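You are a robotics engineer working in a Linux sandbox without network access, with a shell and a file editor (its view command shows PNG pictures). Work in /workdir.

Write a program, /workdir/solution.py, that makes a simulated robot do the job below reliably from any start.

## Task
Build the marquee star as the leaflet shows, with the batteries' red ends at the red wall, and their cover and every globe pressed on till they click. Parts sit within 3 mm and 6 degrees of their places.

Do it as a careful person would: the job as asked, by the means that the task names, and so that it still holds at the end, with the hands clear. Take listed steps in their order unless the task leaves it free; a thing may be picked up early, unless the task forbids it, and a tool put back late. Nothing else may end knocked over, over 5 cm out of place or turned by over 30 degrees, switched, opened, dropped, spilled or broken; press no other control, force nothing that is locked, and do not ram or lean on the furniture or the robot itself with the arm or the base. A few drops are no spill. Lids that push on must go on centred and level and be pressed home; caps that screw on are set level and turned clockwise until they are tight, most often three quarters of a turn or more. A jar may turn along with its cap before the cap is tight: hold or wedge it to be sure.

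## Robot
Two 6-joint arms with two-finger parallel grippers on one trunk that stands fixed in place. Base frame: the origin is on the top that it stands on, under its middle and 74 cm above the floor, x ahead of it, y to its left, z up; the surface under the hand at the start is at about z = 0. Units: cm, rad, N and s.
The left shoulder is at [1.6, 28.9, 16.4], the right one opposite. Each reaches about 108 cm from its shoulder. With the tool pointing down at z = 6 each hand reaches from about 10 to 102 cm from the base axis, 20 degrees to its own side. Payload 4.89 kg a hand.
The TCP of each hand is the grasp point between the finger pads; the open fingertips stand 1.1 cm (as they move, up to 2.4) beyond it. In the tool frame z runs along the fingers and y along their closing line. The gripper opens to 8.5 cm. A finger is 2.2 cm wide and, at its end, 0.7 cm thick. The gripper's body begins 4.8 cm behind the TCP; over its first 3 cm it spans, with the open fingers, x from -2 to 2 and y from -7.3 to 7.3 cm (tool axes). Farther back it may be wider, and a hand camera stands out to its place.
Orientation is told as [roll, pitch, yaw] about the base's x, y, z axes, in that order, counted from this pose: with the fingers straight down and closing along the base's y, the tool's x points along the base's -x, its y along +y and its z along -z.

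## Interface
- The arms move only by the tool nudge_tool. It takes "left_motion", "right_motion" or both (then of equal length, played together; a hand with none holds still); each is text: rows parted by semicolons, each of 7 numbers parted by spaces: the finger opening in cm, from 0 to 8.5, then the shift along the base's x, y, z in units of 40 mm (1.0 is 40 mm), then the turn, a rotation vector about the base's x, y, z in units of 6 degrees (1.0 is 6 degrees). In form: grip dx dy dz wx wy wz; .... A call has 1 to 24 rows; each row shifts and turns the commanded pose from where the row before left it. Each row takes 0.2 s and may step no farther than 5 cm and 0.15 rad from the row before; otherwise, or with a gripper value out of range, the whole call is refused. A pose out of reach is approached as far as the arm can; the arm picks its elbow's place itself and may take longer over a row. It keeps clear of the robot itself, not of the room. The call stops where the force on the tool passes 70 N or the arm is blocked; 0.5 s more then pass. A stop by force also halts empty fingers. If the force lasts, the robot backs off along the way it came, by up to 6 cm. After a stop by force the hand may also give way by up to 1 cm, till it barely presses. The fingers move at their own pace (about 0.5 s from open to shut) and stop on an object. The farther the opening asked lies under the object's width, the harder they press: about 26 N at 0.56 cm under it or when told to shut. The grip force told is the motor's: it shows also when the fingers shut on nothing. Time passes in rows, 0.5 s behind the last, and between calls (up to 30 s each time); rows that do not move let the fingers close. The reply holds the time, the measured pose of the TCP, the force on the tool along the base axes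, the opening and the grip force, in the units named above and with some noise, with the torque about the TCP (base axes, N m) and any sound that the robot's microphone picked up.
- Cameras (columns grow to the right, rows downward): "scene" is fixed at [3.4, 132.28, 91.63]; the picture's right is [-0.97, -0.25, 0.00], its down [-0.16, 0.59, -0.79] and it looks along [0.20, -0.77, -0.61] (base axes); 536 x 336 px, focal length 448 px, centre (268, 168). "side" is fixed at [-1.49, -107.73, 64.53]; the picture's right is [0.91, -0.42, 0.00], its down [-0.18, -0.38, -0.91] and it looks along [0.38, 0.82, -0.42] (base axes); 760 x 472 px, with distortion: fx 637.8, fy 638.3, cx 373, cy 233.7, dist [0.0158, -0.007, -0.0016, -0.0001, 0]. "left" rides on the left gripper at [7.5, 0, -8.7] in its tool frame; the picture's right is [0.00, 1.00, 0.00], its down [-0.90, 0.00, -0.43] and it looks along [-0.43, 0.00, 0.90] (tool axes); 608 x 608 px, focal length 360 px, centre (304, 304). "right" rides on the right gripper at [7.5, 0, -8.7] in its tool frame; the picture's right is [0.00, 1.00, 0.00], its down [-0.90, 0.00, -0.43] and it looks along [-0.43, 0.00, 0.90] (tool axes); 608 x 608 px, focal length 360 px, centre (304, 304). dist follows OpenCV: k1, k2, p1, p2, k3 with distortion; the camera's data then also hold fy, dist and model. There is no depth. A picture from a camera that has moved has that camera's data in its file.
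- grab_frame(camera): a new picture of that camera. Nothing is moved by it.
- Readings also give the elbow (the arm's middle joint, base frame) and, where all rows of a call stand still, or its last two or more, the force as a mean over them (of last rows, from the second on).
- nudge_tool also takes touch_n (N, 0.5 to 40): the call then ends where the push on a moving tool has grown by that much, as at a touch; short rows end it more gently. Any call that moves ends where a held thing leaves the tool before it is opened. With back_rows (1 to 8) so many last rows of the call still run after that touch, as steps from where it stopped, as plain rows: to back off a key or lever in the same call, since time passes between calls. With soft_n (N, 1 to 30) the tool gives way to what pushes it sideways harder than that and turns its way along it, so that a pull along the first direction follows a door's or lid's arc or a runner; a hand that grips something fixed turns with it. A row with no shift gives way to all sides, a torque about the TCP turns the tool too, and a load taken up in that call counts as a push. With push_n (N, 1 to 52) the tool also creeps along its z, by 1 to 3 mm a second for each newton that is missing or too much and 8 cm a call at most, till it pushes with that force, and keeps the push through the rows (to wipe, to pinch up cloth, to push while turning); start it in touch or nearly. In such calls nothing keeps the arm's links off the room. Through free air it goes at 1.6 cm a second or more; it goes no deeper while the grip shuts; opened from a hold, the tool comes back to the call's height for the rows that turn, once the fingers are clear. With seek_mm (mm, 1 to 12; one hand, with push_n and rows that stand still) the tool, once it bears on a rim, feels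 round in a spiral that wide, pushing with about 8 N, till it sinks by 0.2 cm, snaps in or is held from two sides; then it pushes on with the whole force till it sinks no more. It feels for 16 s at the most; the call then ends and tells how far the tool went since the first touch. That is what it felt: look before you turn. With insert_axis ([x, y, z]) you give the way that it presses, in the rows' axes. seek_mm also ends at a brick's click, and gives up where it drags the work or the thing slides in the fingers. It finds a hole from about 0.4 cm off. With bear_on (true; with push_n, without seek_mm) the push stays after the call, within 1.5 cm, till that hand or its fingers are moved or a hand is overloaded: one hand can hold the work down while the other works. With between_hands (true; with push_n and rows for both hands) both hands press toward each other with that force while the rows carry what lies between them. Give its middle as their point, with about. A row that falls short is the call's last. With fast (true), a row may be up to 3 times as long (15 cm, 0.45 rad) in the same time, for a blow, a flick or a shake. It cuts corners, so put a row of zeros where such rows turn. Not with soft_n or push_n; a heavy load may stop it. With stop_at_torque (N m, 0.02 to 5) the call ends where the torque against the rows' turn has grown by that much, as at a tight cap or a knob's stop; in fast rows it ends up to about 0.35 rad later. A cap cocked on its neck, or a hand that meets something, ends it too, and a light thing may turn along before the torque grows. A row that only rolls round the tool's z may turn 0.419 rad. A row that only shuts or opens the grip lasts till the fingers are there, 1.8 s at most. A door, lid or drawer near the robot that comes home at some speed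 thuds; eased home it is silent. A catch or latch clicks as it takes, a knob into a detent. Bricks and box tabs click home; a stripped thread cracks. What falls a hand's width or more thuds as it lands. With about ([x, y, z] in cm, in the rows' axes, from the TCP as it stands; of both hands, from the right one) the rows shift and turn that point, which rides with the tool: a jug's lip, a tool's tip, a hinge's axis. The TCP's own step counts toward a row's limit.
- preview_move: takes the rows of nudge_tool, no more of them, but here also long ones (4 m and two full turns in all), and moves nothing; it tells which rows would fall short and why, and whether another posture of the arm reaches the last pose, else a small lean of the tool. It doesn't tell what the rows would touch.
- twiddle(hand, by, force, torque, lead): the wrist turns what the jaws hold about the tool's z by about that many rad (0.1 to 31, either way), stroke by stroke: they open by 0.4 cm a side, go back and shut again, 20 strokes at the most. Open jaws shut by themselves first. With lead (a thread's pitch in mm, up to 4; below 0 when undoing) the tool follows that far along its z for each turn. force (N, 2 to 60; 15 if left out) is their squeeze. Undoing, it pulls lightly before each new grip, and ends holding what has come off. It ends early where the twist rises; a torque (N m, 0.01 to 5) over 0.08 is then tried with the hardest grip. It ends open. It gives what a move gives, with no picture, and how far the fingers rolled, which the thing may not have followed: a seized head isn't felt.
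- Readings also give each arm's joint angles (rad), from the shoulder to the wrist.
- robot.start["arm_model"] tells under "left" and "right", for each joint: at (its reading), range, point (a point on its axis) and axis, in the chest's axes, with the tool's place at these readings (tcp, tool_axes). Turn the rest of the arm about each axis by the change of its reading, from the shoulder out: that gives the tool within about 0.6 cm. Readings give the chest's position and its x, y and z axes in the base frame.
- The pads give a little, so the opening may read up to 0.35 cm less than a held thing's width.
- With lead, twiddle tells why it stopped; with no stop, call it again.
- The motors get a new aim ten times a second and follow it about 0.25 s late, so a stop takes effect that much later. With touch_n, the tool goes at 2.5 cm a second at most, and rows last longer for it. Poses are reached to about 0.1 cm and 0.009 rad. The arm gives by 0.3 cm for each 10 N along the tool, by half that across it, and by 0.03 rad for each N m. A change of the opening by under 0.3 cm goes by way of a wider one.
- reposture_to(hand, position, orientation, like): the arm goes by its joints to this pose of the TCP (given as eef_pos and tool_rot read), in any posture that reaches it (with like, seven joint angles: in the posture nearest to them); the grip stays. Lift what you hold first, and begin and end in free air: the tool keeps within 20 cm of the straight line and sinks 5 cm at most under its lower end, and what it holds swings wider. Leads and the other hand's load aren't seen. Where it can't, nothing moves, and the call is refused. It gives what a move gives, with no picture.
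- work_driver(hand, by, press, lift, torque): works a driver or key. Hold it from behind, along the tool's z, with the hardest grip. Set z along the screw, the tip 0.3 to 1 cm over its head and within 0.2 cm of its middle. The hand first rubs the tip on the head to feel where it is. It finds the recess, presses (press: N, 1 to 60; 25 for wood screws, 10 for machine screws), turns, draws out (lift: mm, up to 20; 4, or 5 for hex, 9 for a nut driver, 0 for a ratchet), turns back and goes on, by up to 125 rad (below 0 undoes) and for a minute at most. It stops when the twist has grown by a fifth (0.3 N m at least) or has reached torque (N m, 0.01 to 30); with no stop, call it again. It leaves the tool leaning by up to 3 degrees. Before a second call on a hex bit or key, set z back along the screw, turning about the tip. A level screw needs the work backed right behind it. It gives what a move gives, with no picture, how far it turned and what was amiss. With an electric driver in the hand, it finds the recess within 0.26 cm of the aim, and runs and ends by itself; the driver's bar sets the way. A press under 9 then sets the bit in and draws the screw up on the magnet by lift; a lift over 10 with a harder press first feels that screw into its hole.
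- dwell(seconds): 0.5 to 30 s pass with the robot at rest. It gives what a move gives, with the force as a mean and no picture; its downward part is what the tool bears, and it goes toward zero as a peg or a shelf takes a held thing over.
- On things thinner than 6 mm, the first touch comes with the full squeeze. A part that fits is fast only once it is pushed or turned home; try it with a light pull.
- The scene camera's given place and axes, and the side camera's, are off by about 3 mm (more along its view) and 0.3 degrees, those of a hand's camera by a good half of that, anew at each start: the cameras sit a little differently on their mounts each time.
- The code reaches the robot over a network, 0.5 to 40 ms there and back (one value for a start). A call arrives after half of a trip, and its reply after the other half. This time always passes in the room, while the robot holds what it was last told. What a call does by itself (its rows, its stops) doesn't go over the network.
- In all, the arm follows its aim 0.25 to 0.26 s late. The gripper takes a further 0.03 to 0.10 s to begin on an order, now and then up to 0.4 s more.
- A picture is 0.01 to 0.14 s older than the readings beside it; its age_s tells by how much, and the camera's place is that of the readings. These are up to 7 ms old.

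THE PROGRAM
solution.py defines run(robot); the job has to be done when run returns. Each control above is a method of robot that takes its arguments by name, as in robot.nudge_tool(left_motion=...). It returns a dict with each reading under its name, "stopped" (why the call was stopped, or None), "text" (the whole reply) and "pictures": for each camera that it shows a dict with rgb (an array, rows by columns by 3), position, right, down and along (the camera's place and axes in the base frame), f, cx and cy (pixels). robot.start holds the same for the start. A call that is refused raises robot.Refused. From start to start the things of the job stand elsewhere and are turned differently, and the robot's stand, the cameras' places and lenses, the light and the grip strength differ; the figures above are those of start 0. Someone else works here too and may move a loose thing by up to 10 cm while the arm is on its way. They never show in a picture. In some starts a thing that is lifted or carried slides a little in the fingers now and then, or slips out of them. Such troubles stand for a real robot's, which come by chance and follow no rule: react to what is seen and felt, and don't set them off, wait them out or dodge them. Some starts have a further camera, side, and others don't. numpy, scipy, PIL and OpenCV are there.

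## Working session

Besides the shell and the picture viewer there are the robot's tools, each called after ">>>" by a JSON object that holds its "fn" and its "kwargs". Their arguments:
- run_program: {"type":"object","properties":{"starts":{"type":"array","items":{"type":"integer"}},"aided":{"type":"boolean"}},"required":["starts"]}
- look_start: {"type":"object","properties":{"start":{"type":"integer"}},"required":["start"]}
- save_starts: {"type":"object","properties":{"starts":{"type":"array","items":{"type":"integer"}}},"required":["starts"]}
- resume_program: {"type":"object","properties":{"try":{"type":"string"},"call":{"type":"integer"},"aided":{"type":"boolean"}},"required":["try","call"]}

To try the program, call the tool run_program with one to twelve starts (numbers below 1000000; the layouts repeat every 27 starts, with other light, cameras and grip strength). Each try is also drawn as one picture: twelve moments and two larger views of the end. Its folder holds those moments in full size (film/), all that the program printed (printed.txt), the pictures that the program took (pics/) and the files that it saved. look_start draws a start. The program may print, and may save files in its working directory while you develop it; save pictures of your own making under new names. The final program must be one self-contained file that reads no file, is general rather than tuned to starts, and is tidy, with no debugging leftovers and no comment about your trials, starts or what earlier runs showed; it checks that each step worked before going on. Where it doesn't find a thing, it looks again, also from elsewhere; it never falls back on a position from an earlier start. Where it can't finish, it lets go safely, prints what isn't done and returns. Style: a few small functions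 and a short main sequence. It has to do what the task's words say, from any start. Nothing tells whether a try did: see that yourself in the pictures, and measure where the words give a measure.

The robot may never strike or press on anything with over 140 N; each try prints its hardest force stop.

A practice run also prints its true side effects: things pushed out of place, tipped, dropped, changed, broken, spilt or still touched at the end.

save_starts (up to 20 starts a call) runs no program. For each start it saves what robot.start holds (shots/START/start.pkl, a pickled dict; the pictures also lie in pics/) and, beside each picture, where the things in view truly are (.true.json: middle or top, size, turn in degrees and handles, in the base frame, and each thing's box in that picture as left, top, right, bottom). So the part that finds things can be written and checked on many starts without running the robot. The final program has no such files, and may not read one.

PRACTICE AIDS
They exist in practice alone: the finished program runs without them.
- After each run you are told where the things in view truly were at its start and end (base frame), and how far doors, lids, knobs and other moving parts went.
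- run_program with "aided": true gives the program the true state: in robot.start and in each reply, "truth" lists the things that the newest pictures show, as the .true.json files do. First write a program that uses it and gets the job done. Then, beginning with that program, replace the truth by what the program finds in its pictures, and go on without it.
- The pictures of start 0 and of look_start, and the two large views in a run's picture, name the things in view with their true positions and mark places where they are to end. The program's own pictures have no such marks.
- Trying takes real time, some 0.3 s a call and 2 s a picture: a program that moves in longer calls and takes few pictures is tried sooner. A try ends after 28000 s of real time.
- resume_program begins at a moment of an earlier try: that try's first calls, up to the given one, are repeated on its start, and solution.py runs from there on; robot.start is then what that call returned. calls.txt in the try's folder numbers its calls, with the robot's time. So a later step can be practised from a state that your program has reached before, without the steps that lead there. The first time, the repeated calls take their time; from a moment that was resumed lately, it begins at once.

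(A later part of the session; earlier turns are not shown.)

```bash
cd /workdir; for s in 304 305 306 307; do echo == $s; grep -E "tumbled|TROUBLE|SAID|CYCLE|wall" runs/040_start$s/trace.txt | sed -e 's/array(//; s/  */ /g' | awk '!/wall/ || !w++' | awk '/CYCLE/{c=1;next} /tumbled 3/{if(!c)next; c=0} {print}' | cut -c1-150; done; echo; awk '$1>=295 && $1<=370' runs/040_start305/trace.txt | grep -v loose | sed -e 's/array(//; s/  */ /g' | cut -c1-200; echo;  awk '$1>=420 && $1<=590' runs/040_start307/trace.txt | grep -vE "loose|leaflet|rim" | sed -e 's/array(//; s/  */ /g' | cut -c1-180
```

```text
== 304
 42 61 leaflet [57.5 17.97 0. 4. 0. ] wall 78.25 star [38.15 12.49 0. 97.45 0. ] real 86
 91 142 TROUBLE the fingers missed the battery
 237 391 tumbled 3 [([ 36.7, 6. , 2.9, 61.5, -0.8, -60.9]), 'tilt 61', 'q0.63')] TRUE [36.4, 6.2, 3.1] y-119.0 t59
 285 503 tumbled 3 [([ 41.1, 1.8, 3.1, 27.8, -39.6, 31.1]), 'tilt 49', 'q0.66')] TRUE [41.0, 1.7, 3.2] y28.0 t48
 333 610 tumbled 3 [([ 40.7, -2.6, 1.4, -86.3, -16.3, 181.9]), 'tilt 164', 'q0.91')] TRUE [40.7, -2.5, 1.1] y-87.0 t161
 380 715 tumbled 3 [([ 38.6, 1.8, 3. , 148.1, -49.3, -18.4]), 'tilt 52', 'q0.68')] TRUE [38.7, 1.7, 3.1] y-32.0 t51
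 430 825 tumbled 3 [([ 41.2, 1.6, 3. , 111.7, -48.3, -21.9]), 'tilt 52', 'q0.72')] TRUE [41.1, 1.4, 3.2] y112.0 t51
 478 927 tumbled 3 [([ 40.1, 3.8, 4.9, -78.2, 1. , -0.5]), 'tilt 1', 'q0.81')] TRUE [40.1, 3.9, 5.1] y102.0 t0
== 305
 42 64 leaflet [50.75 22.75 0. 0. 0. ] wall 73.5 star [ 30.88 21.36 0. 356.07 0. ] real 87
 169 258 tumbled 3 [([ 37.5, 13.9, 3.2, -160.8, -50.4, -26.8]), 'tilt 55', 'q0.70')] TRUE [37.7, 13.8, 3.3] y18.0 t55
 217 362 tumbled 3 [([ 31.8, 13.1, 3.3, -110.2, -60.1, -0.6]), 'tilt 60', 'q0.76')] TRUE [31.9, 13.4, 3.4] y70.0 t59
 265 466 tumbled 3 [([ 30.3, 15.1, 3.3, -170.2, -58. , -1.1]), 'tilt 58', 'q0.76')] TRUE [30.6, 15.2, 3.3] y10.0 t57
 314 571 tumbled 3 [] TRUE [37.0, 10.5, 2.6] y77.0 t63
 314 571 TROUBLE there is no way to grip a cover 2: the arm would meet the robot's body; shor 11: the arm would meet the robot's body; sho
 366 669 tumbled 15 [] TRUE [37.0, 10.5, 2.6] y77.0 t63
 366 669 TROUBLE there is no way to grip a cover 2: the arm would meet the robot's body; shor 11: the arm would meet the robot's body; sho
 418 782 tumbled 15 [] TRUE [37.0, 10.5, 2.6] y77.0 t63
 418 782 TROUBLE there is no way to grip a cover 2: the arm would meet the robot's body; shor 11: the arm would meet the robot's body; sho
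== 306
 42 65 leaflet [51.25 5.47 0. 4. 0. ] wall 73.75 star [29.63 19.12 0. 8.95 0. ] real 86
 130 200 TROUBLE the fingers missed the cover
 183 291 tumbled 15 [([ 18.4, -18.7, 0.3, -157.1, 0. ]), 'tilt 0', 'q0.94')] TRUE [18.3, -18.7, 0.5] y23.0 t0
 206 350 tumbled 3 [([ 30.1, 11.2, 4.9, -10. , -0.1, 2.8]), 'tilt 3', 'q0.77')] TRUE [30.0, 11.2, 5.2] y-10.0 t2
 227 403 TROUBLE the cover left the fingers
 279 490 tumbled 15 [([ 41.4, -7.9, 0.3, 115.6, 0. ]), 'tilt 0', 'q0.93')] TRUE [41.3, -7.9, 0.5] y-64.0 t0
 318 581 tumbled 3 [([ 32.9, 11. , 4.9, -17.9, -0.7, -2. ]), 'tilt 2', 'q0.77')] TRUE [32.9, 10.9, 5.2] y-18.0 t4
 339 635 TROUBLE the cover left the fingers
 390 722 tumbled 15 [([ 55.5, -26.8, 0.3, -72.7, 0. ]), 'tilt 0', 'q0.96')] TRUE [55.4, -26.8, 0.5] y-73.0 t0
 415 793 tumbled 3 [([ 28.8, 15.4, 4.1, -67.7, -26.5, -25.8]), 'tilt 36', 'q0.73')] TRUE [28.8, 15.5, 4.3] y112.0 t35
 465 906 tumbled 3 [([ 31.4, 9.6, 4.9, -47.9, 2. , 3.4]), 'tilt 4', 'q0.83')] TRUE [31.3, 9.5, 5.2] y132.0 t3
 514 1012 tumbled 3 [([ 33. , 13.1, 2.3, 103.3, -33.1, 0.7]), 'tilt 33', 'q0.76')] TRUE [32.9, 12.9, 2.6] y103.0 t32
 564 1122 tumbled 3 [([ 29.3, 18.6, 2.7, 109.7, -0.4, -0. ]), 'tilt 0', 'q0.71')] TRUE [29.2, 18.6, 3.0] y110.0 t0
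 587 1178 TROUBLE the cover left the fingers
 639 1266 tumbled 15 [([ 56.9, -27. , 0.2, -90.5, 0. ]), 'tilt 0', 'q0.97')] TRUE [56.8, -27.1, 0.5] y90.0 t0
== 307
 42 64 leaflet [ 54.27 -14.11 0. -16. 0. ] wall 78.5 star [ 29.9 -4.92 0. 356.45 0. ] real 78
 219 339 tumbled 3 [([ 30.6, -11.5, 2.1, 131.6, 25.8, -1.3]), 'tilt 26', 'q0.72')] TRUE [30.5, -11.5, 2.3] y-48.0 t25
 269 442 tumbled 3 [([ 25.4, -7.8, 2.5, -43.1, -36.4, 0.7]), 'tilt 36', 'q0.84')] TRUE [25.3, -7.7, 2.7] y-43.0 t35
 318 545 tumbled 3 [([ 34.6, -11.2, 5. , -31.8, 3.5, 0.6]), 'tilt 4', 'q0.81')] TRUE [34.6, -11.2, 5.2] y-32.0 t2
 365 642 tumbled 3 [([ 24.5, -10.7, 4.4, -35.2, -18.9, -19.9]), 'tilt 27', 'q0.82')] TRUE [24.5, -10.6, 4.6] y-35.0 t26
 412 743 tumbled 3 [] TRUE [23.4, -17.1, 0.5] y0.0 t180
 423 769 TROUBLE the fingers missed the cover
 476 859 tumbled 15 [] TRUE [23.4, -17.1, 0.5] y0.0 t180
 487 897 TROUBLE the fingers missed the cover
 540 988 tumbled 15 [([ 29.6, -4.4, 2.1, -93.2, 0.1, 90.5]), 'tilt 90', 'q0.52')] TRUE [23.4, -17.1, 0.5] y0.0 t180
 585 1094 TROUBLE the fingers missed the cover

 296 538 choose grip a cover cost 0.05 [ 58.99 -10.06 2.75 47.62 0. 0. ] clear 4.19 [ 58.99 -10.06 0.26 47.62 0. ] q1.00 ready
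 298 545 nudge r {'touch_n': 6} [ 59.06 -10.06 4.08] F [ 0.2 -0.2 0.8] op 2.4 
 299 548 nudge r {'touch_n': 3} [ 59.02 -10.06 2.63] F [0. 0. 1.] op 2.4 stopped in row 12 (right hand): the force on the tool changed by as mu 
 301 550 shut 1.18 [ 59.05 -10.12 2.75]
 302 551 CYCLE 4 [ 3.79 -6.43]
 314 571 rim 3 [30.61 21.25 4.72 67.87 0. ] moved [ 0.11 -0. 1.87] q0.99 [-0.03 -0.08 -0.25 -0.01 0.18 0.02]
 314 571 tumbled 3 [] TRUE [37.0, 10.5, 2.6] y77.0 t63
 314 571 TROUBLE there is no way to grip a cover 2: the arm would meet the robot's body; shor 11: the arm would meet the robot's body; sho
 366 669 rim 3 [30.6 21.24 4.72 67.87 0. ] moved [ 0.1 -0.26 -1.13] q0.98 [-0.03 -0.08 -0.25 -0.01 0.18 0.02]
 366 669 tumbled 15 [] TRUE [37.0, 10.5, 2.6] y77.0 t63
 366 669 leaflet [50.75 22.75 0. 0. 0. ] wall 73.5 star [ 30.6 21.24 0. 355.87 0. ] real 826
 366 669 TROUBLE there is no way to grip a cover 2: the arm would meet the robot's body; shor 11: the arm would meet the robot's body; sho

 420 766 nudge r {'touch_n': 3} [ 23.56 -16.98 3.47] F [ 0. -0.1 1.2] op 1.77 stopped in row 11 (right hand): the force on the tool changed by as mu 
 422 768 shut 0.0 [ 23.57 -16.99 3.56]
 423 769 TROUBLE the fingers missed the cover
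 476 859 tumbled 15 [] TRUE [23.4, -17.1, 0.5] y0.0 t180
 477 859 choose grip a cover cost 2.90 [ 22.91 -17.34 2.75 0.02 0. 0. ] clear 0.53 [ 22.91 -17.34 0.25 0.02 0. ] q0.90 ready
 481 885 choose grip a cover cost 2.85 [ 23.51 -17.04 3.48 -0.16 0. 0. ] clear 0.42 [ 23.51 -17.04 0.98 -0.16 0. ] q0.95 ready
 483 892 nudge r {'touch_n': 6} [ 23.53 -16.92 4.72] F [0.7 0.1 0. ] op 1.7 
 484 894 nudge r {'touch_n': 3} [ 23.54 -16.99 3.48] F [ 0.1 0. -0.1] op 1.7 stopped in row 10 (right hand): the force on the tool changed by as mu 
 486 896 shut 0.0 [ 23.53 -17. 3.49]
 487 897 TROUBLE the fingers missed the cover
 540 988 tumbled 15 [([ 29.6, -4.4, 2.1, -93.2, 0.1, 90.5]), 'tilt 90', 'q0.52')] TRUE [23.4, -17.1, 0.5] y0.0 t180
 541 988 choose grip a cover cost 0.77 [29.57 -6.47 6.06 86.8 -4.4 -0.47] clear 1.37 [ 29.6 -4.36 2.12 -93.24 0.12 90.47] q0.52 RELAY lean [-0. 45.] w0.25 rest 2.2
 552 1022 tumbled 3 [([ 29.7, -4.5, 1.5, -118.8, -83.2, 114.3]), 'tilt 93', 'q0.56')] TRUE [23.4, -17.1, 0.5] y0.0 t180
 553 1022 choose grip a cover cost 0.73 [29.71 -2.77 5.59 85.43 -0.44 -2.78] clear 0.91 [ 29.65 -4.53 1.48 -118.75 -83.24 114.31] q0.56 RELAY lean [-0. 45.] w0.25 rest 2.4
 555 1035 nudge r {'touch_n': 6} [29.64 -2.8 6.88] F [-0.7 0.1 -0.3] op 1.48 
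 556 1038 nudge r {'touch_n': 3} [29.8 -2.72 4.96] F [-0.9 -0.2 -0.1] op 1.48 
 557 1039 shut 0.0 [29.8 -2.72 4.96]
 559 1041 choose put the cover down cost 0.48 [22.41 15.34 5.24 48. -0. 45. ] clear 1.98 [19. 16. 2.44 48. 0. ] q1.00 RELAY lean [-0. 45.] w0.25 rest 2.4
 561 1049 nudge r {'touch_n': 6} [22.44 15.33 6.42] F [-0.2 -1.4 -0.4] op 0.0 
 562 1053 nudge r {'touch_n': 2} [22.47 15.35 4.43] F [ 1. -0.9 0.9] op 0.0 
 565 1056 choose grip a cover cost 0.16 [19. 16. 4.93 48. 0. 0. ] clear 6.86 [19. 16. 2.44 48. 0. ] q1.00 ready
 576 1075 tumbled 3 [] TRUE [23.4, -17.1, 0.5] y0.0 t180
 577 1075 choose grip a cover cost 4.30 [ 22.94 -17.36 2.63 90.05 0. 0. ] clear 0.62 [ 22.94 -17.36 0.23 0.05 0. ] q0.93 RELAY lean [0. 0.] w3.40 rest 0.3
 580 1082 choose grip a cover cost 3.82 [ 23.44 -17.29 3.55 89.86 -15. 0. ] clear 1.07 [ 23.44 -16.94 0.94 -0.14 0. ] q0.96 RELAY lean [-15. 0.] w3.40 rest 0.3
 582 1089 nudge r {'touch_n': 6} [ 23.66 -17.72 4.68] F [ 0.3 -0.4 0.5] op 4.64 
 583 1092 nudge r {'touch_n': 3} [ 23.44 -17.37 3.68] F [ 1.2 0.6 -0.8] op 4.64 
 584 1093 shut 0.0 [ 23.43 -17.37 3.68]
 585 1094 TROUBLE the fingers missed the cover
 585 1094 END pics 92 real 1301
```

```bash
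cd /workdir && python dev/t_tum2.py runs/040_start305/tum_0314.pkl runs/040_start305/tum_0366.pkl runs/040_start307/tum_0476.pkl runs/040_start307/tum_0576.pkl
```

```text
040_start305/tum_0314.pkl 3 [37.0, 10.5, 2.6] 63 NONE 2.6s
040_start305/tum_0366.pkl 15 [37.0, 10.5, 2.6] 63 NONE 5.8s
040_start307/tum_0476.pkl 15 [23.4, -17.1, 0.5] 180 NONE 6.3s
040_start307/tum_0576.pkl 3 [23.4, -17.1, 0.5] 180 NONE 0.8s
```

View /workdir/v/a.png

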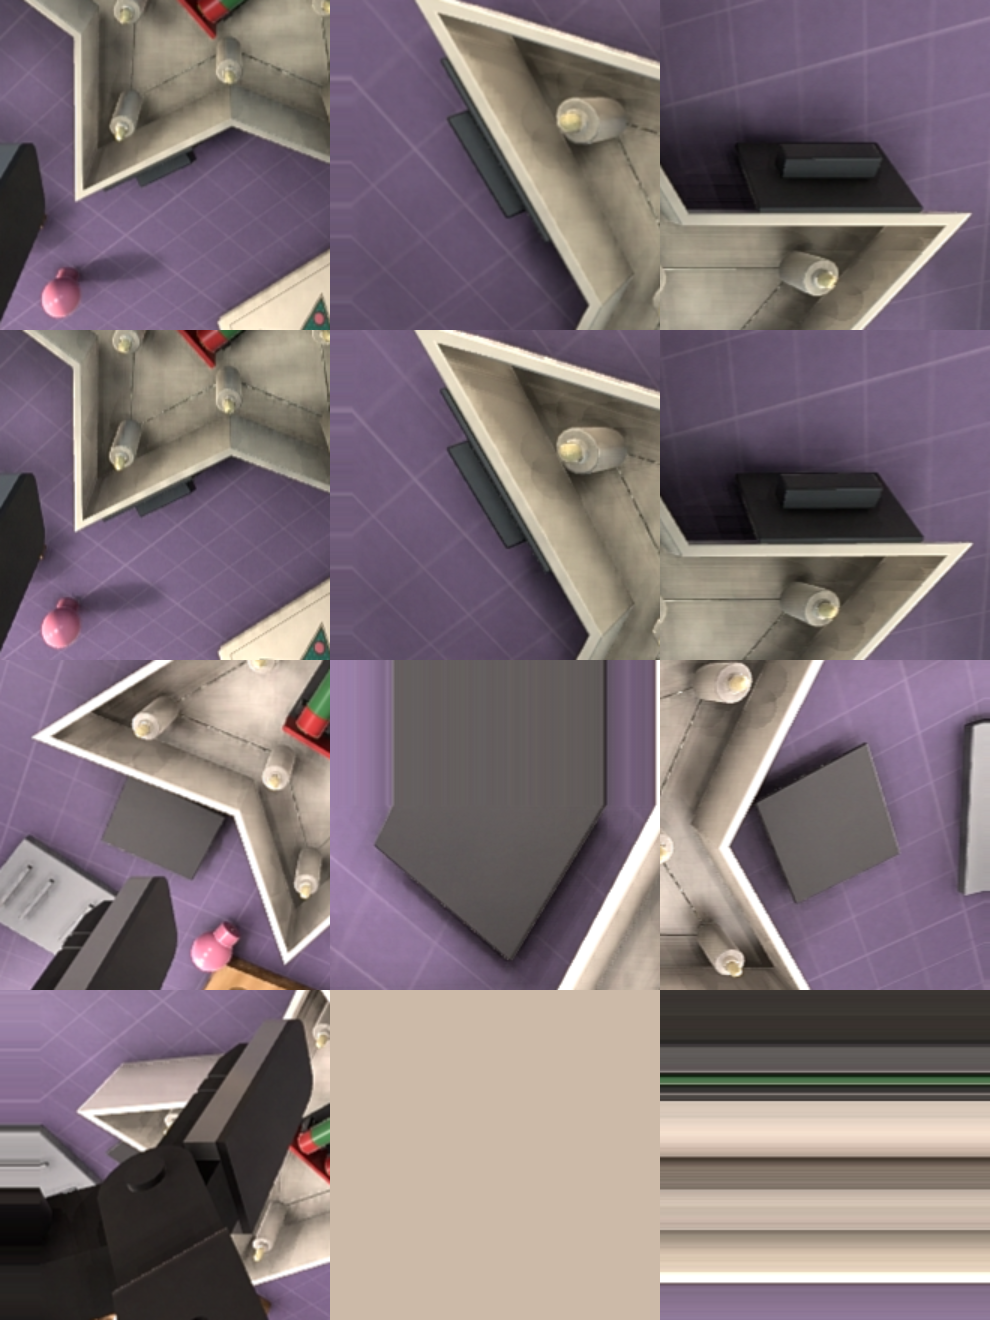

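```bash
cd /workdir && cat mk.sh && wc -l src/* && cat src/a_head.py src/b_arm.py src/c_vision.py
```

```text
#!/bin/sh
cd /workdir; cat src/[a-z]_*.py > solution.py; [ "$1" = final ] || cat dev/dbg.py >> solution.py; python -m py_compile solution.py; wc -l solution.py
  185 src/a_head.py
  183 src/b_arm.py
  221 src/c_vision.py
  209 src/d_find.py
  293 src/e_bench.py
  213 src/f_steps.py
 1304 total
"""Builds the marquee star: batteries, cover, face, white globes, pink globes.

Lengths are in cm, angles in rad. A pose is [x, y, z, yaw, pitch, roll]; that of a thing
may lack the roll. The right hand fits the small parts and the left hand the face.
Everything is found with the two hand cameras.
"""
import contextlib
import copy
import itertools
import re
from dataclasses import dataclass, replace

import cv2
import numpy as np
from scipy import ndimage
from scipy.optimize import least_squares
from scipy.spatial import KDTree
from scipy.spatial.transform import Rotation

deg = np.radians
PI = np.pi


# ---------------------------------------------------------------- geometry

def wrap(angle, period=2 * PI):
    return (angle + period / 2) % period - period / 2


def heading(angle):
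    return np.stack([np.cos(angle), np.sin(angle)], -1)


def bearing(vector):
    return np.arctan2(vector[1], vector[0])


def gap(a, b):
    """The distance between two places, seen from above."""
    return np.linalg.norm(np.asarray(a)[..., :2] - np.asarray(b)[..., :2], axis=-1)


def turned(yaw, pitch=0.0, roll=0.0):
    (cy, cp, cr), (sy, sp, sr) = np.cos([yaw, pitch, roll]), np.sin([yaw, pitch, roll])
    unrolled = np.array([[cy * cp, -sy, cy * sp], [sy * cp, cy, sy * sp], [-sp, 0, cp]])
    return unrolled @ [[1, 0, 0], [0, cr, -sr], [0, sr, cr]]


def slant(direction):
    """The angle between a direction and the z axis."""
    return np.arctan2(np.hypot(*direction[:2]), direction[2])


def tool_axes(pose):
    return turned(*pose[3:]) * [-1, 1, -1]


def placed(points, pose):
    """Points of a thing's own frame in the base frame."""
    return np.asarray(points) @ turned(*pose[3:]).T + pose[:3]


def composed(own, pose):
    """A pose given in a thing's own frame, in the base frame."""
    return np.r_[placed(own[:3], pose), Rotation.from_matrix(turned(*pose[3:]) @ turned(*own[3:])).as_euler('ZYX')]


def at_height(pose, z):
    return np.r_[pose[:2], z, pose[3:]]


def backed(pose, distance):
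    """The pose, moved back along the fingers."""
    return np.r_[placed([0, 0, distance], pose), pose[3:]]


def star_corners(tip, notch):
    return np.c_[heading(np.arange(10) * PI / 5) * np.tile([tip, notch], 5)[:, None], np.zeros(10)]


def box_corners(length, width, heights=(0,)):
    return np.array([[x * length / 2, y * width / 2, z] for z in heights
                     for x, y in ((1, 1), (-1, 1), (-1, -1), (1, -1))])


def circle(radius, z=0.0, count=32):
    return np.c_[radius * heading(np.arange(count) * 2 * PI / count), np.full(count, z)]


def along_edges(corners, spacing):
    """Points along a closed polygon, and the direction of its edge at each."""
    edges = np.roll(corners, -1, 0) - corners
    ends = np.cumsum(np.linalg.norm(edges, axis=1))
    way = np.arange(spacing / 2, ends[-1], spacing)
    index = np.searchsorted(ends, way)
    unit = edges[index] / np.linalg.norm(edges[index], axis=1)[:, None]
    return corners[index] + edges[index] - unit * (ends[index] - way)[:, None], unit


def spheres(points, radius):
    return np.c_[points, np.full(len(points), radius)]


# ---------------------------------------------------------------- the robot and the kit

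BASES = {'left': np.array([6.0, 42.0]), 'right': np.array([6.0, -42.0])}
ARM_OFFSET, WRIST_LINK, WRIST_HEIGHT, HOUSING, FINGERTIP = 13.3, 10.0, 24.2, 7.5, 2.35
GIVE = 0.03  # cm that the arm yields for each newton
TOUCH, FIRM, HARD = 4, 10, 17  # pushes, in N
SURVEY_HEIGHT, CARRY_HEIGHT = 32.0, 12.0
PARKING = {'left': (-26, 68), 'right': (38, -56)}
# Where each hand looks at the table from: x, y, and its turn and lean in degrees
STATIONS = {'left': [(48, 25, 0, 0), (36, 25, 0, 15), (50, 52, 0, 0), (42, 60, 0, 20)],
            'right': [(52, -40, 0, 0), (40, -44, 15, 20), (32, -18, 20, 20), (22, -2, -30, 20),
                      (36, 12, -50, 15), (48, -12, -20, 0)]}

LEAFLET_SIZE, SLOPE = np.array([19.3, 42.0, 26.5]), deg(63)
RIM, BALL, NECK_END, LYING = 4.72, 1.3, 2.05, deg(73)
RIM_OUTSIDE, RIM_INSIDE, FACE = star_corners(15.48, 7.9), star_corners(14.62, 7.465), star_corners(14.43, 7.36)
LEDS = star_corners(10.27, 5.18)
BATTERY, BAND = np.vstack([circle(0.735, end) for end in (-2.44, 2.44)])[:, ::-1], circle(0.725, 1.33)[:, ::-1]
COVER, TAB = box_corners(5.9, 5.2, (-0.25, 0)), box_corners(3.4, 1.17, (0.8,))
NECK = np.vstack([circle(0.7, -1), circle(0.7, -NECK_END)])


@dataclass
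class Kind:
    """How a kind of part is handled. Its origin is the middle of its plate's top, of its ball or of its axis."""
    rest: float  # the origin's height when it stands on the table
    grip: float  # the height of the gripped point over the origin
    room: float  # the room for the fingertips under that point
    widths: tuple  # between the pads: in the proper grip, and crosswise
    turns: int  # in how many turns it fits its place
    entry: float  # a part that touches higher than this over its seat has missed the opening
    clicks: bool
    solid: np.ndarray  # spheres that fill it
    slack: float = 0.0  # how far from its middle it can be lifted
    dip: float = 0.0  # how much deeper the fingertips feel for its plate, so as to take all of a low tab
    carry: float = CARRY_HEIGHT  # the hand's height on the way with it

    @property
    def radius(self):
        return max(gap(self.solid, [0, 0]) + self.solid[:, 3])


GLOBE = Kind(2.05, 0, 1.3, (2.5, 3.35), 24, 0.35, True, np.array([[0, 0, 0, BALL], [0, 0, -1.4, 0.7]]))
KINDS = {
    'battery': Kind(0.725, 0, 0.7, (1.45, 4.9), 1, 1.05, True,
                    spheres(np.outer(np.arange(-2, 3), [0.9, 0, 0]), 0.75), slack=1.4),
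    'cover': Kind(0.3, 0.4, 0.45, (1.17, 3.4), 2, 0.6, True,
                  np.r_[spheres(along_edges(COVER[4:], 0.5)[0], 0.1), spheres(box_corners(2.6, 0.4), 0.8)],
                  dip=0.6, carry=8.6),
    'face': Kind(0.4, 0.65, 0.7, (3.4, 3.4), 5, 0.25, False,
                 np.r_[spheres(along_edges(FACE, 0.7)[0], 0.1), [[0, 0, 0, 2]]]),
    'white globe': GLOBE, 'pink globe': GLOBE}
BODY = np.r_[spheres(along_edges(star_corners(15.05, 7.7), 0.5)[0] + [0, 0, RIM - 0.3], 0.35),
             spheres(LEDS + [0, 0, 3], 0.85), spheres(LEDS + [0, 0, 4.4], 0.3),
             spheres(np.mgrid[-2.4:2.5:0.4, -2.8:2.9:5.6, 2.2:2.3].reshape(3, -1).T, 0.25)]


@dataclass(eq=False)
class Part:
    """A battery's yaw points to its red end; a lying globe has a pitch, and its neck points away from its yaw."""
    name: str
    pose: np.ndarray
    quality: float = 1.0
    raised: bool = False  # whether it lies on something else than the table

    @property
    def tumbled(self):
        """A cover that is not flat on the table can lie any way up."""
        return self.raised and self.name == 'cover'


# The leaflet's steps, in the body's frame: x points to a tip, and the red wall lies toward -y
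STEPS = [Part('battery', np.array([-1.345, 0, 1.7, -PI / 2, 0])),
         Part('battery', np.array([1.345, 0, 1.7, -PI / 2, 0])),
         Part('cover', np.array([0, 0, 2.75, PI / 2, 0])),
         Part('face', np.array([0, 0, 4.0, 0, 0])),
         *[Part('white globe', np.r_[led[:2], 6.0, 0, 0]) for led in LEDS[1::2]],
         *[Part('pink globe', np.r_[led[:2], 6.0, 0, 0]) for led in LEDS[0::2]]]


class Trouble(Exception):
    """An attempt has failed."""


# ---------------------------------------------------------------- moving

def fingertip(opening):
    """How far the fingers end beyond the TCP."""
    return FINGERTIP - 0.025 * (opening - 1.4) ** 2


@dataclass
class Hold:
    """How a part sits between the fingers."""
    name: str
    width: float
    offset: np.ndarray  # its origin in the tool's frame
    turn: float  # its yaw less the hand's
    lean: tuple  # the hand's pitch and roll when it is put down
    rest: float  # the height of its origin when it is put down
    ready: bool = False  # whether it can be fitted in this grip

    @property
    def least_width(self):
        """The width between the pads if the part swings round there."""
        return min(self.width, KINDS[self.name].widths[0])

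    @property
    def carry(self):
        """The hand's height on the way. A part that is gripped askew hangs lower, and needs more."""
        sag = KINDS[self.name].radius * np.sin(np.hypot(*self.lean)) + max(0, self.offset[2] - FINGERTIP)
        return KINDS[self.name].carry if self.ready else CARRY_HEIGHT + sag

    def hand_pose(self, origin, yaw):
        """The hand's pose that brings the part to this place and yaw."""
        pose = np.r_[origin, yaw - self.turn, self.lean]
        return np.r_[origin - tool_axes(pose) @ self.offset, pose[3:]]


class Arm:
    """One arm. It keeps count of the commanded pose (aim, aim_axes), from which all rows start."""

    def __init__(self, robot, side):
        self.robot, self.side, self.base, self.camera = robot, side, BASES[side], Camera()
        self.read(robot.start)
        self.grip, self.hold, self.clicked = 8.5, None, False
        self.aim, self.aim_axes = self.measured(), self.axes
        self.bumps = []  # where the wrist was when the arm met something unseen

    def read(self, reply):
        self.pos = np.array(reply[self.side + '_eef_pos'], float)
        self.axes = Rotation.from_euler('xyz', reply[self.side + '_tool_rot']).as_matrix() * [-1, 1, -1]
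        self.opening, self.push = reply[self.side + '_opening'], reply[self.side + '_contact_force'][2]

    def measured(self):
        return self.wound(np.r_[self.pos, Rotation.from_matrix(self.axes * [-1, 1, -1]).as_euler('ZYX')])

    def look(self):
        return View(self.robot.grab_frame(camera=self.side)['pictures'][self.side], self.camera, self.opening)

    def wrist(self, pose):
        return backed(pose, WRIST_HEIGHT)[:2] - self.base

    def twist(self, pose):
        """How far the last joint is from the middle of its range at this pose."""
        skew = np.arcsin(min(1.0, ARM_OFFSET / np.linalg.norm(self.wrist(pose))))
        return pose[3] - bearing(self.wrist(pose)) - np.sign(self.base[1]) * skew

    def wound(self, pose):
        """The same pose, with the yaw that lies within the last joint's range."""
        twist = self.twist(pose)
        return pose + [0, 0, 0, wrap(twist) - twist, 0, 0]

    def at_ease(self, pose):
        barred = np.hypot(*pose[4:]) > 0.3 and any(gap(self.wrist(pose), bump) < 12 for bump in self.bumps)
        return abs(wrap(self.twist(pose))) < 2.8 and np.linalg.norm(self.wrist(pose)) > 21 and not barred

    def housings(self, pose):
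        """The middles of the joints' housings, from the wrist to the forearm's end."""
        plane = np.r_[backed(pose, WRIST_HEIGHT)[:3], pose[3] - self.twist(pose)]
        outward, _, up = turned(*pose[3:])[:, 2] @ turned(plane[3])
        link = WRIST_LINK * np.array([-up, 0, outward]) / np.hypot(up, outward)
        return placed([0 * link, link, link + [0, np.sign(self.base[1]) * ARM_OFFSET, 0]], plane)

    def station(self, x, y, turn=0, lean=0, z=SURVEY_HEIGHT):
        """The pose at this place whose yaw is so many degrees from the middle of the last joint's range."""
        return np.array([x, y, z, deg(turn) - self.twist(np.array([x, y, z, 0, 0])), deg(lean), 0])

    def rows(self, poses):
        """The rows that lead from the commanded pose through these poses."""
        rows, pos, axes = [], self.aim[:3], self.aim_axes
        for pose in poses:
            turn = Rotation.from_matrix(tool_axes(pose) @ axes.T).as_rotvec() / deg(6)
            rows.append(' '.join('%.5f' % v for v in [self.grip, *(pose[:3] - pos) / 4, *turn]))
            pos, axes = pose[:3], tool_axes(pose)
        return {self.side + '_motion': '; '.join(rows)}

    def reaches(self, poses):
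        try:
            return 'every row is in reach' in self.robot.preview_move(**self.rows(poses))['text']
        except self.robot.Refused:
            return False

    def send(self, poses, **options):
        """Makes one call, and tells whether it ran to its end."""
        try:
            reply = self.robot.nudge_tool(**self.rows(poses), **options)
        except self.robot.Refused as refusal:
            raise Trouble(f'a move was refused ({refusal})') from refusal
        self.read(reply)
        for sound in re.findall('snap|pop', reply['text'].partition('heard:')[2]):
            self.clicked = sound == 'snap'
        if 'leant on' in reply['text']:
            self.bumps.append(self.wrist(self.measured()))
        short = 'out of reach' in reply['text']
        end = np.array(poses[-1], float)
        if reply['stopped']:
            way = np.concatenate([np.linspace(a, b, 20) for a, b in zip([self.aim, *poses], poses)])
            end = min(way, key=lambda p: np.linalg.norm(p[:3] - self.pos) + np.linalg.norm(tool_axes(p) - self.axes))
        self.aim, self.aim_axes = end, tool_axes(end)
        if short or 'is now the measured one' in reply['text']:
            self.aim, self.aim_axes = self.measured(), self.axes
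        if self.hold and self.opening < self.hold.least_width - 0.6:
            name, self.hold = self.hold.name, None
            raise Trouble(f'the {name} left the fingers')
        return not (short or reply['stopped'])

    def move(self, *poses, step=3.0, rest=0, **options):
        """Goes through the poses in rows of at most step cm, and then rests for some rows."""
        way = [self.aim]
        for pose in poses:
            change = pose - way[-1]
            count = max(1, np.linalg.norm(change[:3]) / step, np.linalg.norm(change[3:]) / 0.12)
            way += list(np.linspace(way[-1], pose, int(np.ceil(count)) + 1)[1:])
        way = way[1:] + way[-1:] * rest
        if not all(self.send(way[i:i + 24], **options) for i in range(0, len(way), 24)):
            return False
        if rest:
            error = self.pos - self.aim[:3]
            self.aim[:3] += error * np.where(abs(error) > 0.2, 0.8, 0.1)
        return True

    def trim(self):
        """Counts half of the hand's drift to the commanded pose, so that the next row makes up for it."""
        drift = Rotation.from_matrix(self.axes @ self.aim_axes.T).as_rotvec()
        self.aim_axes = Rotation.from_rotvec(drift / 2).as_matrix() @ self.aim_axes
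        self.aim[:2] = (self.aim[:2] + self.pos[:2]) / 2

        self.grip = opening
        self.send([self.aim])

    def let_go(self):
        """Takes off most of the push, and opens the fingers a little."""
        if self.push > 2 * TOUCH:
            self.move(backed(self.aim, GIVE * (self.push - TOUCH)))
        self.hold = None
        self.set_grip(self.opening + (0.6 if self.opening < 2 else 1.0))

    def withdraw(self):
        """Goes back along the fingers, and up to the height for travelling."""
        height = self.hold.carry if self.hold else CARRY_HEIGHT
        if self.aim[2] < height - 0.5:
            clear = backed(self.aim, np.clip(9 - self.aim[2], 0, 5))
            self.move(clear, at_height(clear, height), step=1.5)

    def route(self, goal, leaflet):
        """Poses that lead to goal. The hand swings round its base upright, well away from the robot and the leaflet."""
        if gap(self.aim, goal) < 4 and np.linalg.norm(goal[3:] - self.aim[3:]) < 0.5:
            return [goal]
        ends = [(gap(pose, self.base), bearing(pose[:2] - self.base)) for pose in (self.aim, goal)]
        radius, angle = np.linspace(*ends, 9).T
        way = np.linspace(self.aim, goal, 9)
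        way[:, :2] = self.base + np.clip(radius, 32, 78)[:, None] * heading(angle)
        way[:, 2], way[:, 4:] = max(self.aim[2], goal[2], self.hold.carry if self.hold else CARRY_HEIGHT), 0
        for pose in way:
            if leaflet and pose[2] < SURVEY_HEIGHT - 1:
                pose[:2] = leaflet.pushed_off(pose[:2], 11)
            pose[:2] *= max(1, 20 / gap(pose, [0, 0]))
        return [*way, goal]

    def travel(self, goal, leaflet):
        self.withdraw()
        if not self.move(*self.route(goal, leaflet), step=4, rest=2):
            raise Trouble(f'the {self.side} hand was stopped on its way')


# ---------------------------------------------------------------- seeing

CELL = 0.25
GRID = np.mgrid[-10:82:CELL, -66:86:CELL].transpose(1, 2, 0)
BRIGHT, TEALNESS = np.array([0.33, 0.34, 0.33]), np.array([-1.0, 1.0, 0.0])
CONTRAST = np.array([[0.3, 1.2, 0], [0.3, -1.2, -1.2], [0.3, 0, 1.2]])
# Colours, as the logarithms of purple over green and of red over blue, counted from the mat's
MAT, PINK, GREY, WOOD, RED, GREEN, TEAL, HIDDEN = range(8)
TINTS = [(MAT, 0, 0), (PINK, 0.14, 0.23), (PINK, -0.02, 0.17), (GREY, -0.22, 0.09), (GREY, -0.22, 0.02),
         (WOOD, -0.28, 0.37), (RED, 0.25, 0.5), (RED, 0.02, 0.45), (GREEN, -0.58, 0.04), (TEAL, -0.48, -0.2)]


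class Camera:
    """What is learnt about a hand camera: how it sits on its mount, and how it shows the mat."""

    def __init__(self):
        self.mount, self.calibrated = np.zeros(6), False
        self.mat, self.brightness = np.array([0.2, -0.06]), 250


class View:
    """One picture of a hand camera, with a colour label for each pixel."""

    def __init__(self, picture, camera, opening):
        self.camera, self.rgb = camera, picture['rgb'].astype(np.float32)
        self.f, self.middle = picture['f'], np.array([picture['cx'], picture['cy']]) - 0.5
        self.given = np.array(picture['position']), np.array([picture[k] for k in ('right', 'down', 'along')])
        self.set_mount(camera.mount)
        red, green, blue = np.log(cv2.GaussianBlur(self.rgb, (0, 0), 0.8) + 3).transpose(2, 0, 1)
        tint = np.dstack([(red + blue) / 2 - green, (red - blue) / 2])
        purple = (abs(tint - camera.mat) < [0.11, 0.13]).all(2)
        if purple.mean() > 0.1:
            camera.mat, camera.brightness = np.median(tint[purple], axis=0), np.median(self.rgb[purple].sum(1))
        self.brightness = camera.brightness
        misses = [((tint - np.float32(camera.mat + shift)) ** 2).sum(2) for _, *shift in TINTS]
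        self.painted = np.uint8([label for label, *_ in TINTS])[np.argmin(misses, 0)]
        self.glare = (self.rgb[..., 0] > 230) & np.isin(self.painted, (MAT, GREY))
        self.painted[self.glare] = GREY
        self.colour = self.painted.copy()
        inner = 12.7 * opening - 6
        finger = np.array([[inner, 323], [inner + 70, 328], [inner + 110, 395], [310, 415], [310, 610],
                           [0, 610], [0, 515], [inner, 515]])
        for side in (-1, 1):
            self.hide(finger * [side, 1] + [self.middle[0], 0])

    def hide(self, polygon):
        cv2.fillPoly(self.colour, [np.int32(polygon)], HIDDEN)

    def only(self, *colours):
        """The same view, bright in these colours and black elsewhere."""
        view = copy.copy(self)
        view.rgb = np.float32(100 * ndimage.binary_dilation(np.isin(self.painted, colours)))[..., None].repeat(3, 2)
        return view

    def dim(self, limit):
        """The same view, in which grey counts as the mat where it is over limit times as bright as that."""
        view = copy.copy(self)
        light = (self.colour == GREY) & (self.rgb.sum(2) > limit * self.brightness)
        view.colour = np.uint8(np.where(light, MAT, self.colour))
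        return view

    def set_mount(self, mount):
        position, axes = self.given
        self.eye, self.axes = position + mount[:3] @ axes, cv2.Rodrigues(mount[3:])[0] @ axes

    def pixel(self, points):
        seen = (points - self.eye) @ self.axes.T
        return self.middle + self.f * seen[..., :2] / np.maximum(seen[..., 2:], 0.1)

    def on_level(self, point, z):
        """Where the line of sight through a point meets the level z."""
        return self.eye + (point - self.eye) * (z - self.eye[2]) / (point[..., 2:] - self.eye[2])

    def ray(self, pixels):
        return np.c_[(pixels - self.middle) / self.f, np.ones(len(pixels))] @ self.axes

    def colour_at(self, points):
        pixels = np.float32(self.pixel(np.atleast_3d(points.T).T).clip(-9, 9999))
        found = cv2.remap(self.colour, pixels, None, cv2.INTER_NEAREST, borderValue=HIDDEN)
        return found.reshape(points.shape[:-1])

    def share(self, points, *colours):
        return np.isin(self.colour_at(points), colours).mean()

    def apart(self, points, centre):
        """How far the line of sight through each of the points passes from centre."""
        sight = (points - self.eye) / np.linalg.norm(points - self.eye, axis=1)[:, None]
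        return np.linalg.norm(np.cross(centre - self.eye, sight), axis=1)

    def faces(self, pose):
        """Whether the camera sees the upper side of a flat thing."""
        return (self.eye - pose[:3]) @ turned(*pose[3:])[:, 2] > 0

    def from_above(self, z):
        return self.colour_at(np.dstack([GRID, np.full(GRID.shape[:2], z)]))

    def edges(self, points, tangents, reach, shade):
        """The best edge within reach pixels across each outline point: its place, normal and strength.

        With a shade (weights of red, green and blue), only edges count where it falls to the right."""
        at = self.pixel(points)
        along = self.pixel(points + 1e-3 * tangents) - at
        along /= np.linalg.norm(along, axis=1)[:, None] + 1e-12
        across = np.c_[-along[:, 1], along[:, 0]]
        steps = np.arange(-reach - 2, reach + 2.1, 0.25)
        line = at[:, None] + steps[:, None] * across[:, None]
        profile = sum(cv2.remap(self.rgb, np.float32(line + k * along[:, None]), None, cv2.INTER_LINEAR)
                      for k in (-1, 0, 1)) / 3
        slope = ndimage.gaussian_filter1d(profile, 3, axis=1, order=1) * 4
        slope = np.linalg.norm(slope @ CONTRAST, axis=2) if shade is None else -slope @ shade
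        best = (slope * np.exp(-0.3 * (steps / reach) ** 2))[:, 7:-7].argmax(1) + 7
        before, peak, after = (slope[np.arange(len(at)), best + k] for k in (-1, 0, 1))
        shift = steps[best] + 0.25 * np.clip((before - after) / (2 * (before - 2 * peak + after) - 1e-9), -1, 1)
        return at + shift[:, None] * across, across, np.where(abs(steps[best]) <= reach, peak, 0)


def rim_outline(view, pose):
    """Both edges of the body's rim, without the faint one above a wall that faces the camera."""
    outer, outer_way = along_edges(RIM_OUTSIDE, 0.4)
    inner, inner_way = along_edges(RIM_INSIDE, 0.4)
    eye = (view.eye - pose[:3]) @ turned(*pose[3:])
    sharp = np.cross(outer_way, eye - outer)[:, 2] > 0
    return np.vstack([outer[sharp], inner]), np.vstack([outer_way[sharp], -inner_way])


def face_outline(view, pose):
    return along_edges(FACE, 0.3)


def ball_outline(view, pose):
    sight = (view.eye - pose[:3]) @ turned(*pose[3:])
    sine, axes = BALL / np.linalg.norm(sight), turned(bearing(sight), slant(sight))
    return along_edges(circle(BALL * np.sqrt(1 - sine ** 2), BALL * sine, 96) @ axes.T, 0.08)


def hull_outline(corners, spacing=0.1):
    """The outline of a convex thing with these corners."""
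    def outline(view, pose):
        hull = cv2.convexHull(np.float32(view.pixel(placed(corners, pose))), clockwise=True, returnPoints=False)
        return along_edges(corners[hull[:, 0]], spacing)
    return outline


def tab_outline(view, pose):
    """The outline of the cover, with the top of its tab if that side faces the camera."""
    plate = hull_outline(COVER)(view, pose)
    return [np.vstack(both) for both in zip(plate, along_edges(TAB, 0.1))] if view.faces(pose) else plate


def battery_outline(view, pose):
    """The outline, and the upper part of the red band's edge."""
    hull, hull_way = hull_outline(BATTERY)(view, pose)
    band, band_way = along_edges(BAND, 0.06)
    upper = band[:, 2] > 0.4
    return np.vstack([hull, band[upper]]), np.vstack([hull_way, band_way[upper]])


def globe_outline(view, pose):
    """The outlines of the ball and of the neck, as far as each leaves the other free."""
    ball, ball_way = ball_outline(view, pose)
    neck, neck_way = hull_outline(NECK, 0.06)(view, pose)
    free = np.r_[view.apart(placed(ball, pose), placed([0, 0, -1.5], pose)) > 0.78,
                 view.apart(placed(neck, pose), pose[:3]) > BALL + 0.06]
    return np.vstack([ball, neck])[free], np.vstack([ball_way, neck_way])[free]


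def fit(views, outline, guess, spread, reaches=(5, 3, 2), shade=None, mount=()):
    """Fits an outline to the pictures' edges; gives the pose and the share of the outline in sight that agrees.

    spread tells how far each number may be off, 0 for a fixed one. Given spreads, the camera's mount is fitted too."""
    size, spread = len(guess), np.r_[spread, mount]
    start = np.r_[guess, views[0].camera.mount]
    free, values = np.flatnonzero(spread), start.copy()

    def misses(numbers):
        values[free] = numbers
        result = []
        for view, own, found, across in sightings:
            if len(mount):
                view.set_mount(values[size:])
            result.append(((view.pixel(placed(own, values[:size])) - found) * across).sum(1))
        miss = np.concatenate(result) / 0.5
        return np.r_[np.sign(miss) * np.sqrt(np.log1p(miss ** 2)), (numbers - start[free]) / spread[free]]

    for reach in reaches:
        sightings, count = [], 0
        for view in views:
            own, tangents = outline(view, values[:size])
            points = placed(own, values[:size])
            found, across, strength = view.edges(points, tangents @ turned(*values[3:size]).T, reach, shade)
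            shown = view.colour_at(points) != HIDDEN
            keep = shown & (strength > 2.5)
            sightings.append((view, own[keep], found[keep], across[keep]))
            count += shown.sum()
        best = least_squares(misses, values[free], method='lm', x_scale=spread[free], ftol=1e-4)
        agreeing = (abs(misses(best.x)[:-len(free)]) < 1.2).sum()
    views[0].camera.mount = values[size:]
    return values[:size], agreeing / max(count, 30)


def share_from_above(views, colours, z):
    """For each cell of the table, the share of the views of it that show one of the colours."""
    maps = np.array([view.from_above(z) for view in views])
    seen = (maps != HIDDEN).sum(0)
    return np.float32(np.where(seen, np.isin(maps, colours).sum(0) / np.maximum(seen, 1), 0.4))


def matches(image, corners, yaws, margin, least):
    """Places [x, y, yaw], best first, where the polygon is filled in the map and its margin is empty."""
    size = int((np.linalg.norm(corners, axis=1).max() + margin) / CELL) + 2
    scores = []
    for yaw in yaws:
        inside = np.zeros((2 * size + 1,) * 2, np.uint8)
        cv2.fillPoly(inside, [np.int32(np.round((corners @ turned(yaw).T)[:, 1::-1] / CELL + size))], 1)
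        around = (ndimage.distance_transform_edt(1 - inside) * CELL <= margin) & (inside == 0)
        scores.append(cv2.filter2D(image, -1, np.float32(inside / inside.sum() - around / around.sum())))
    best, which = np.max(scores, 0), np.argmax(scores, 0)
    peaks = np.argwhere((best == ndimage.maximum_filter(best, 9)) & (best > least))
    return [np.r_[GRID[i, j], yaws[which[i, j]]] for i, j in sorted(peaks, key=lambda p: -best[tuple(p)])]
```

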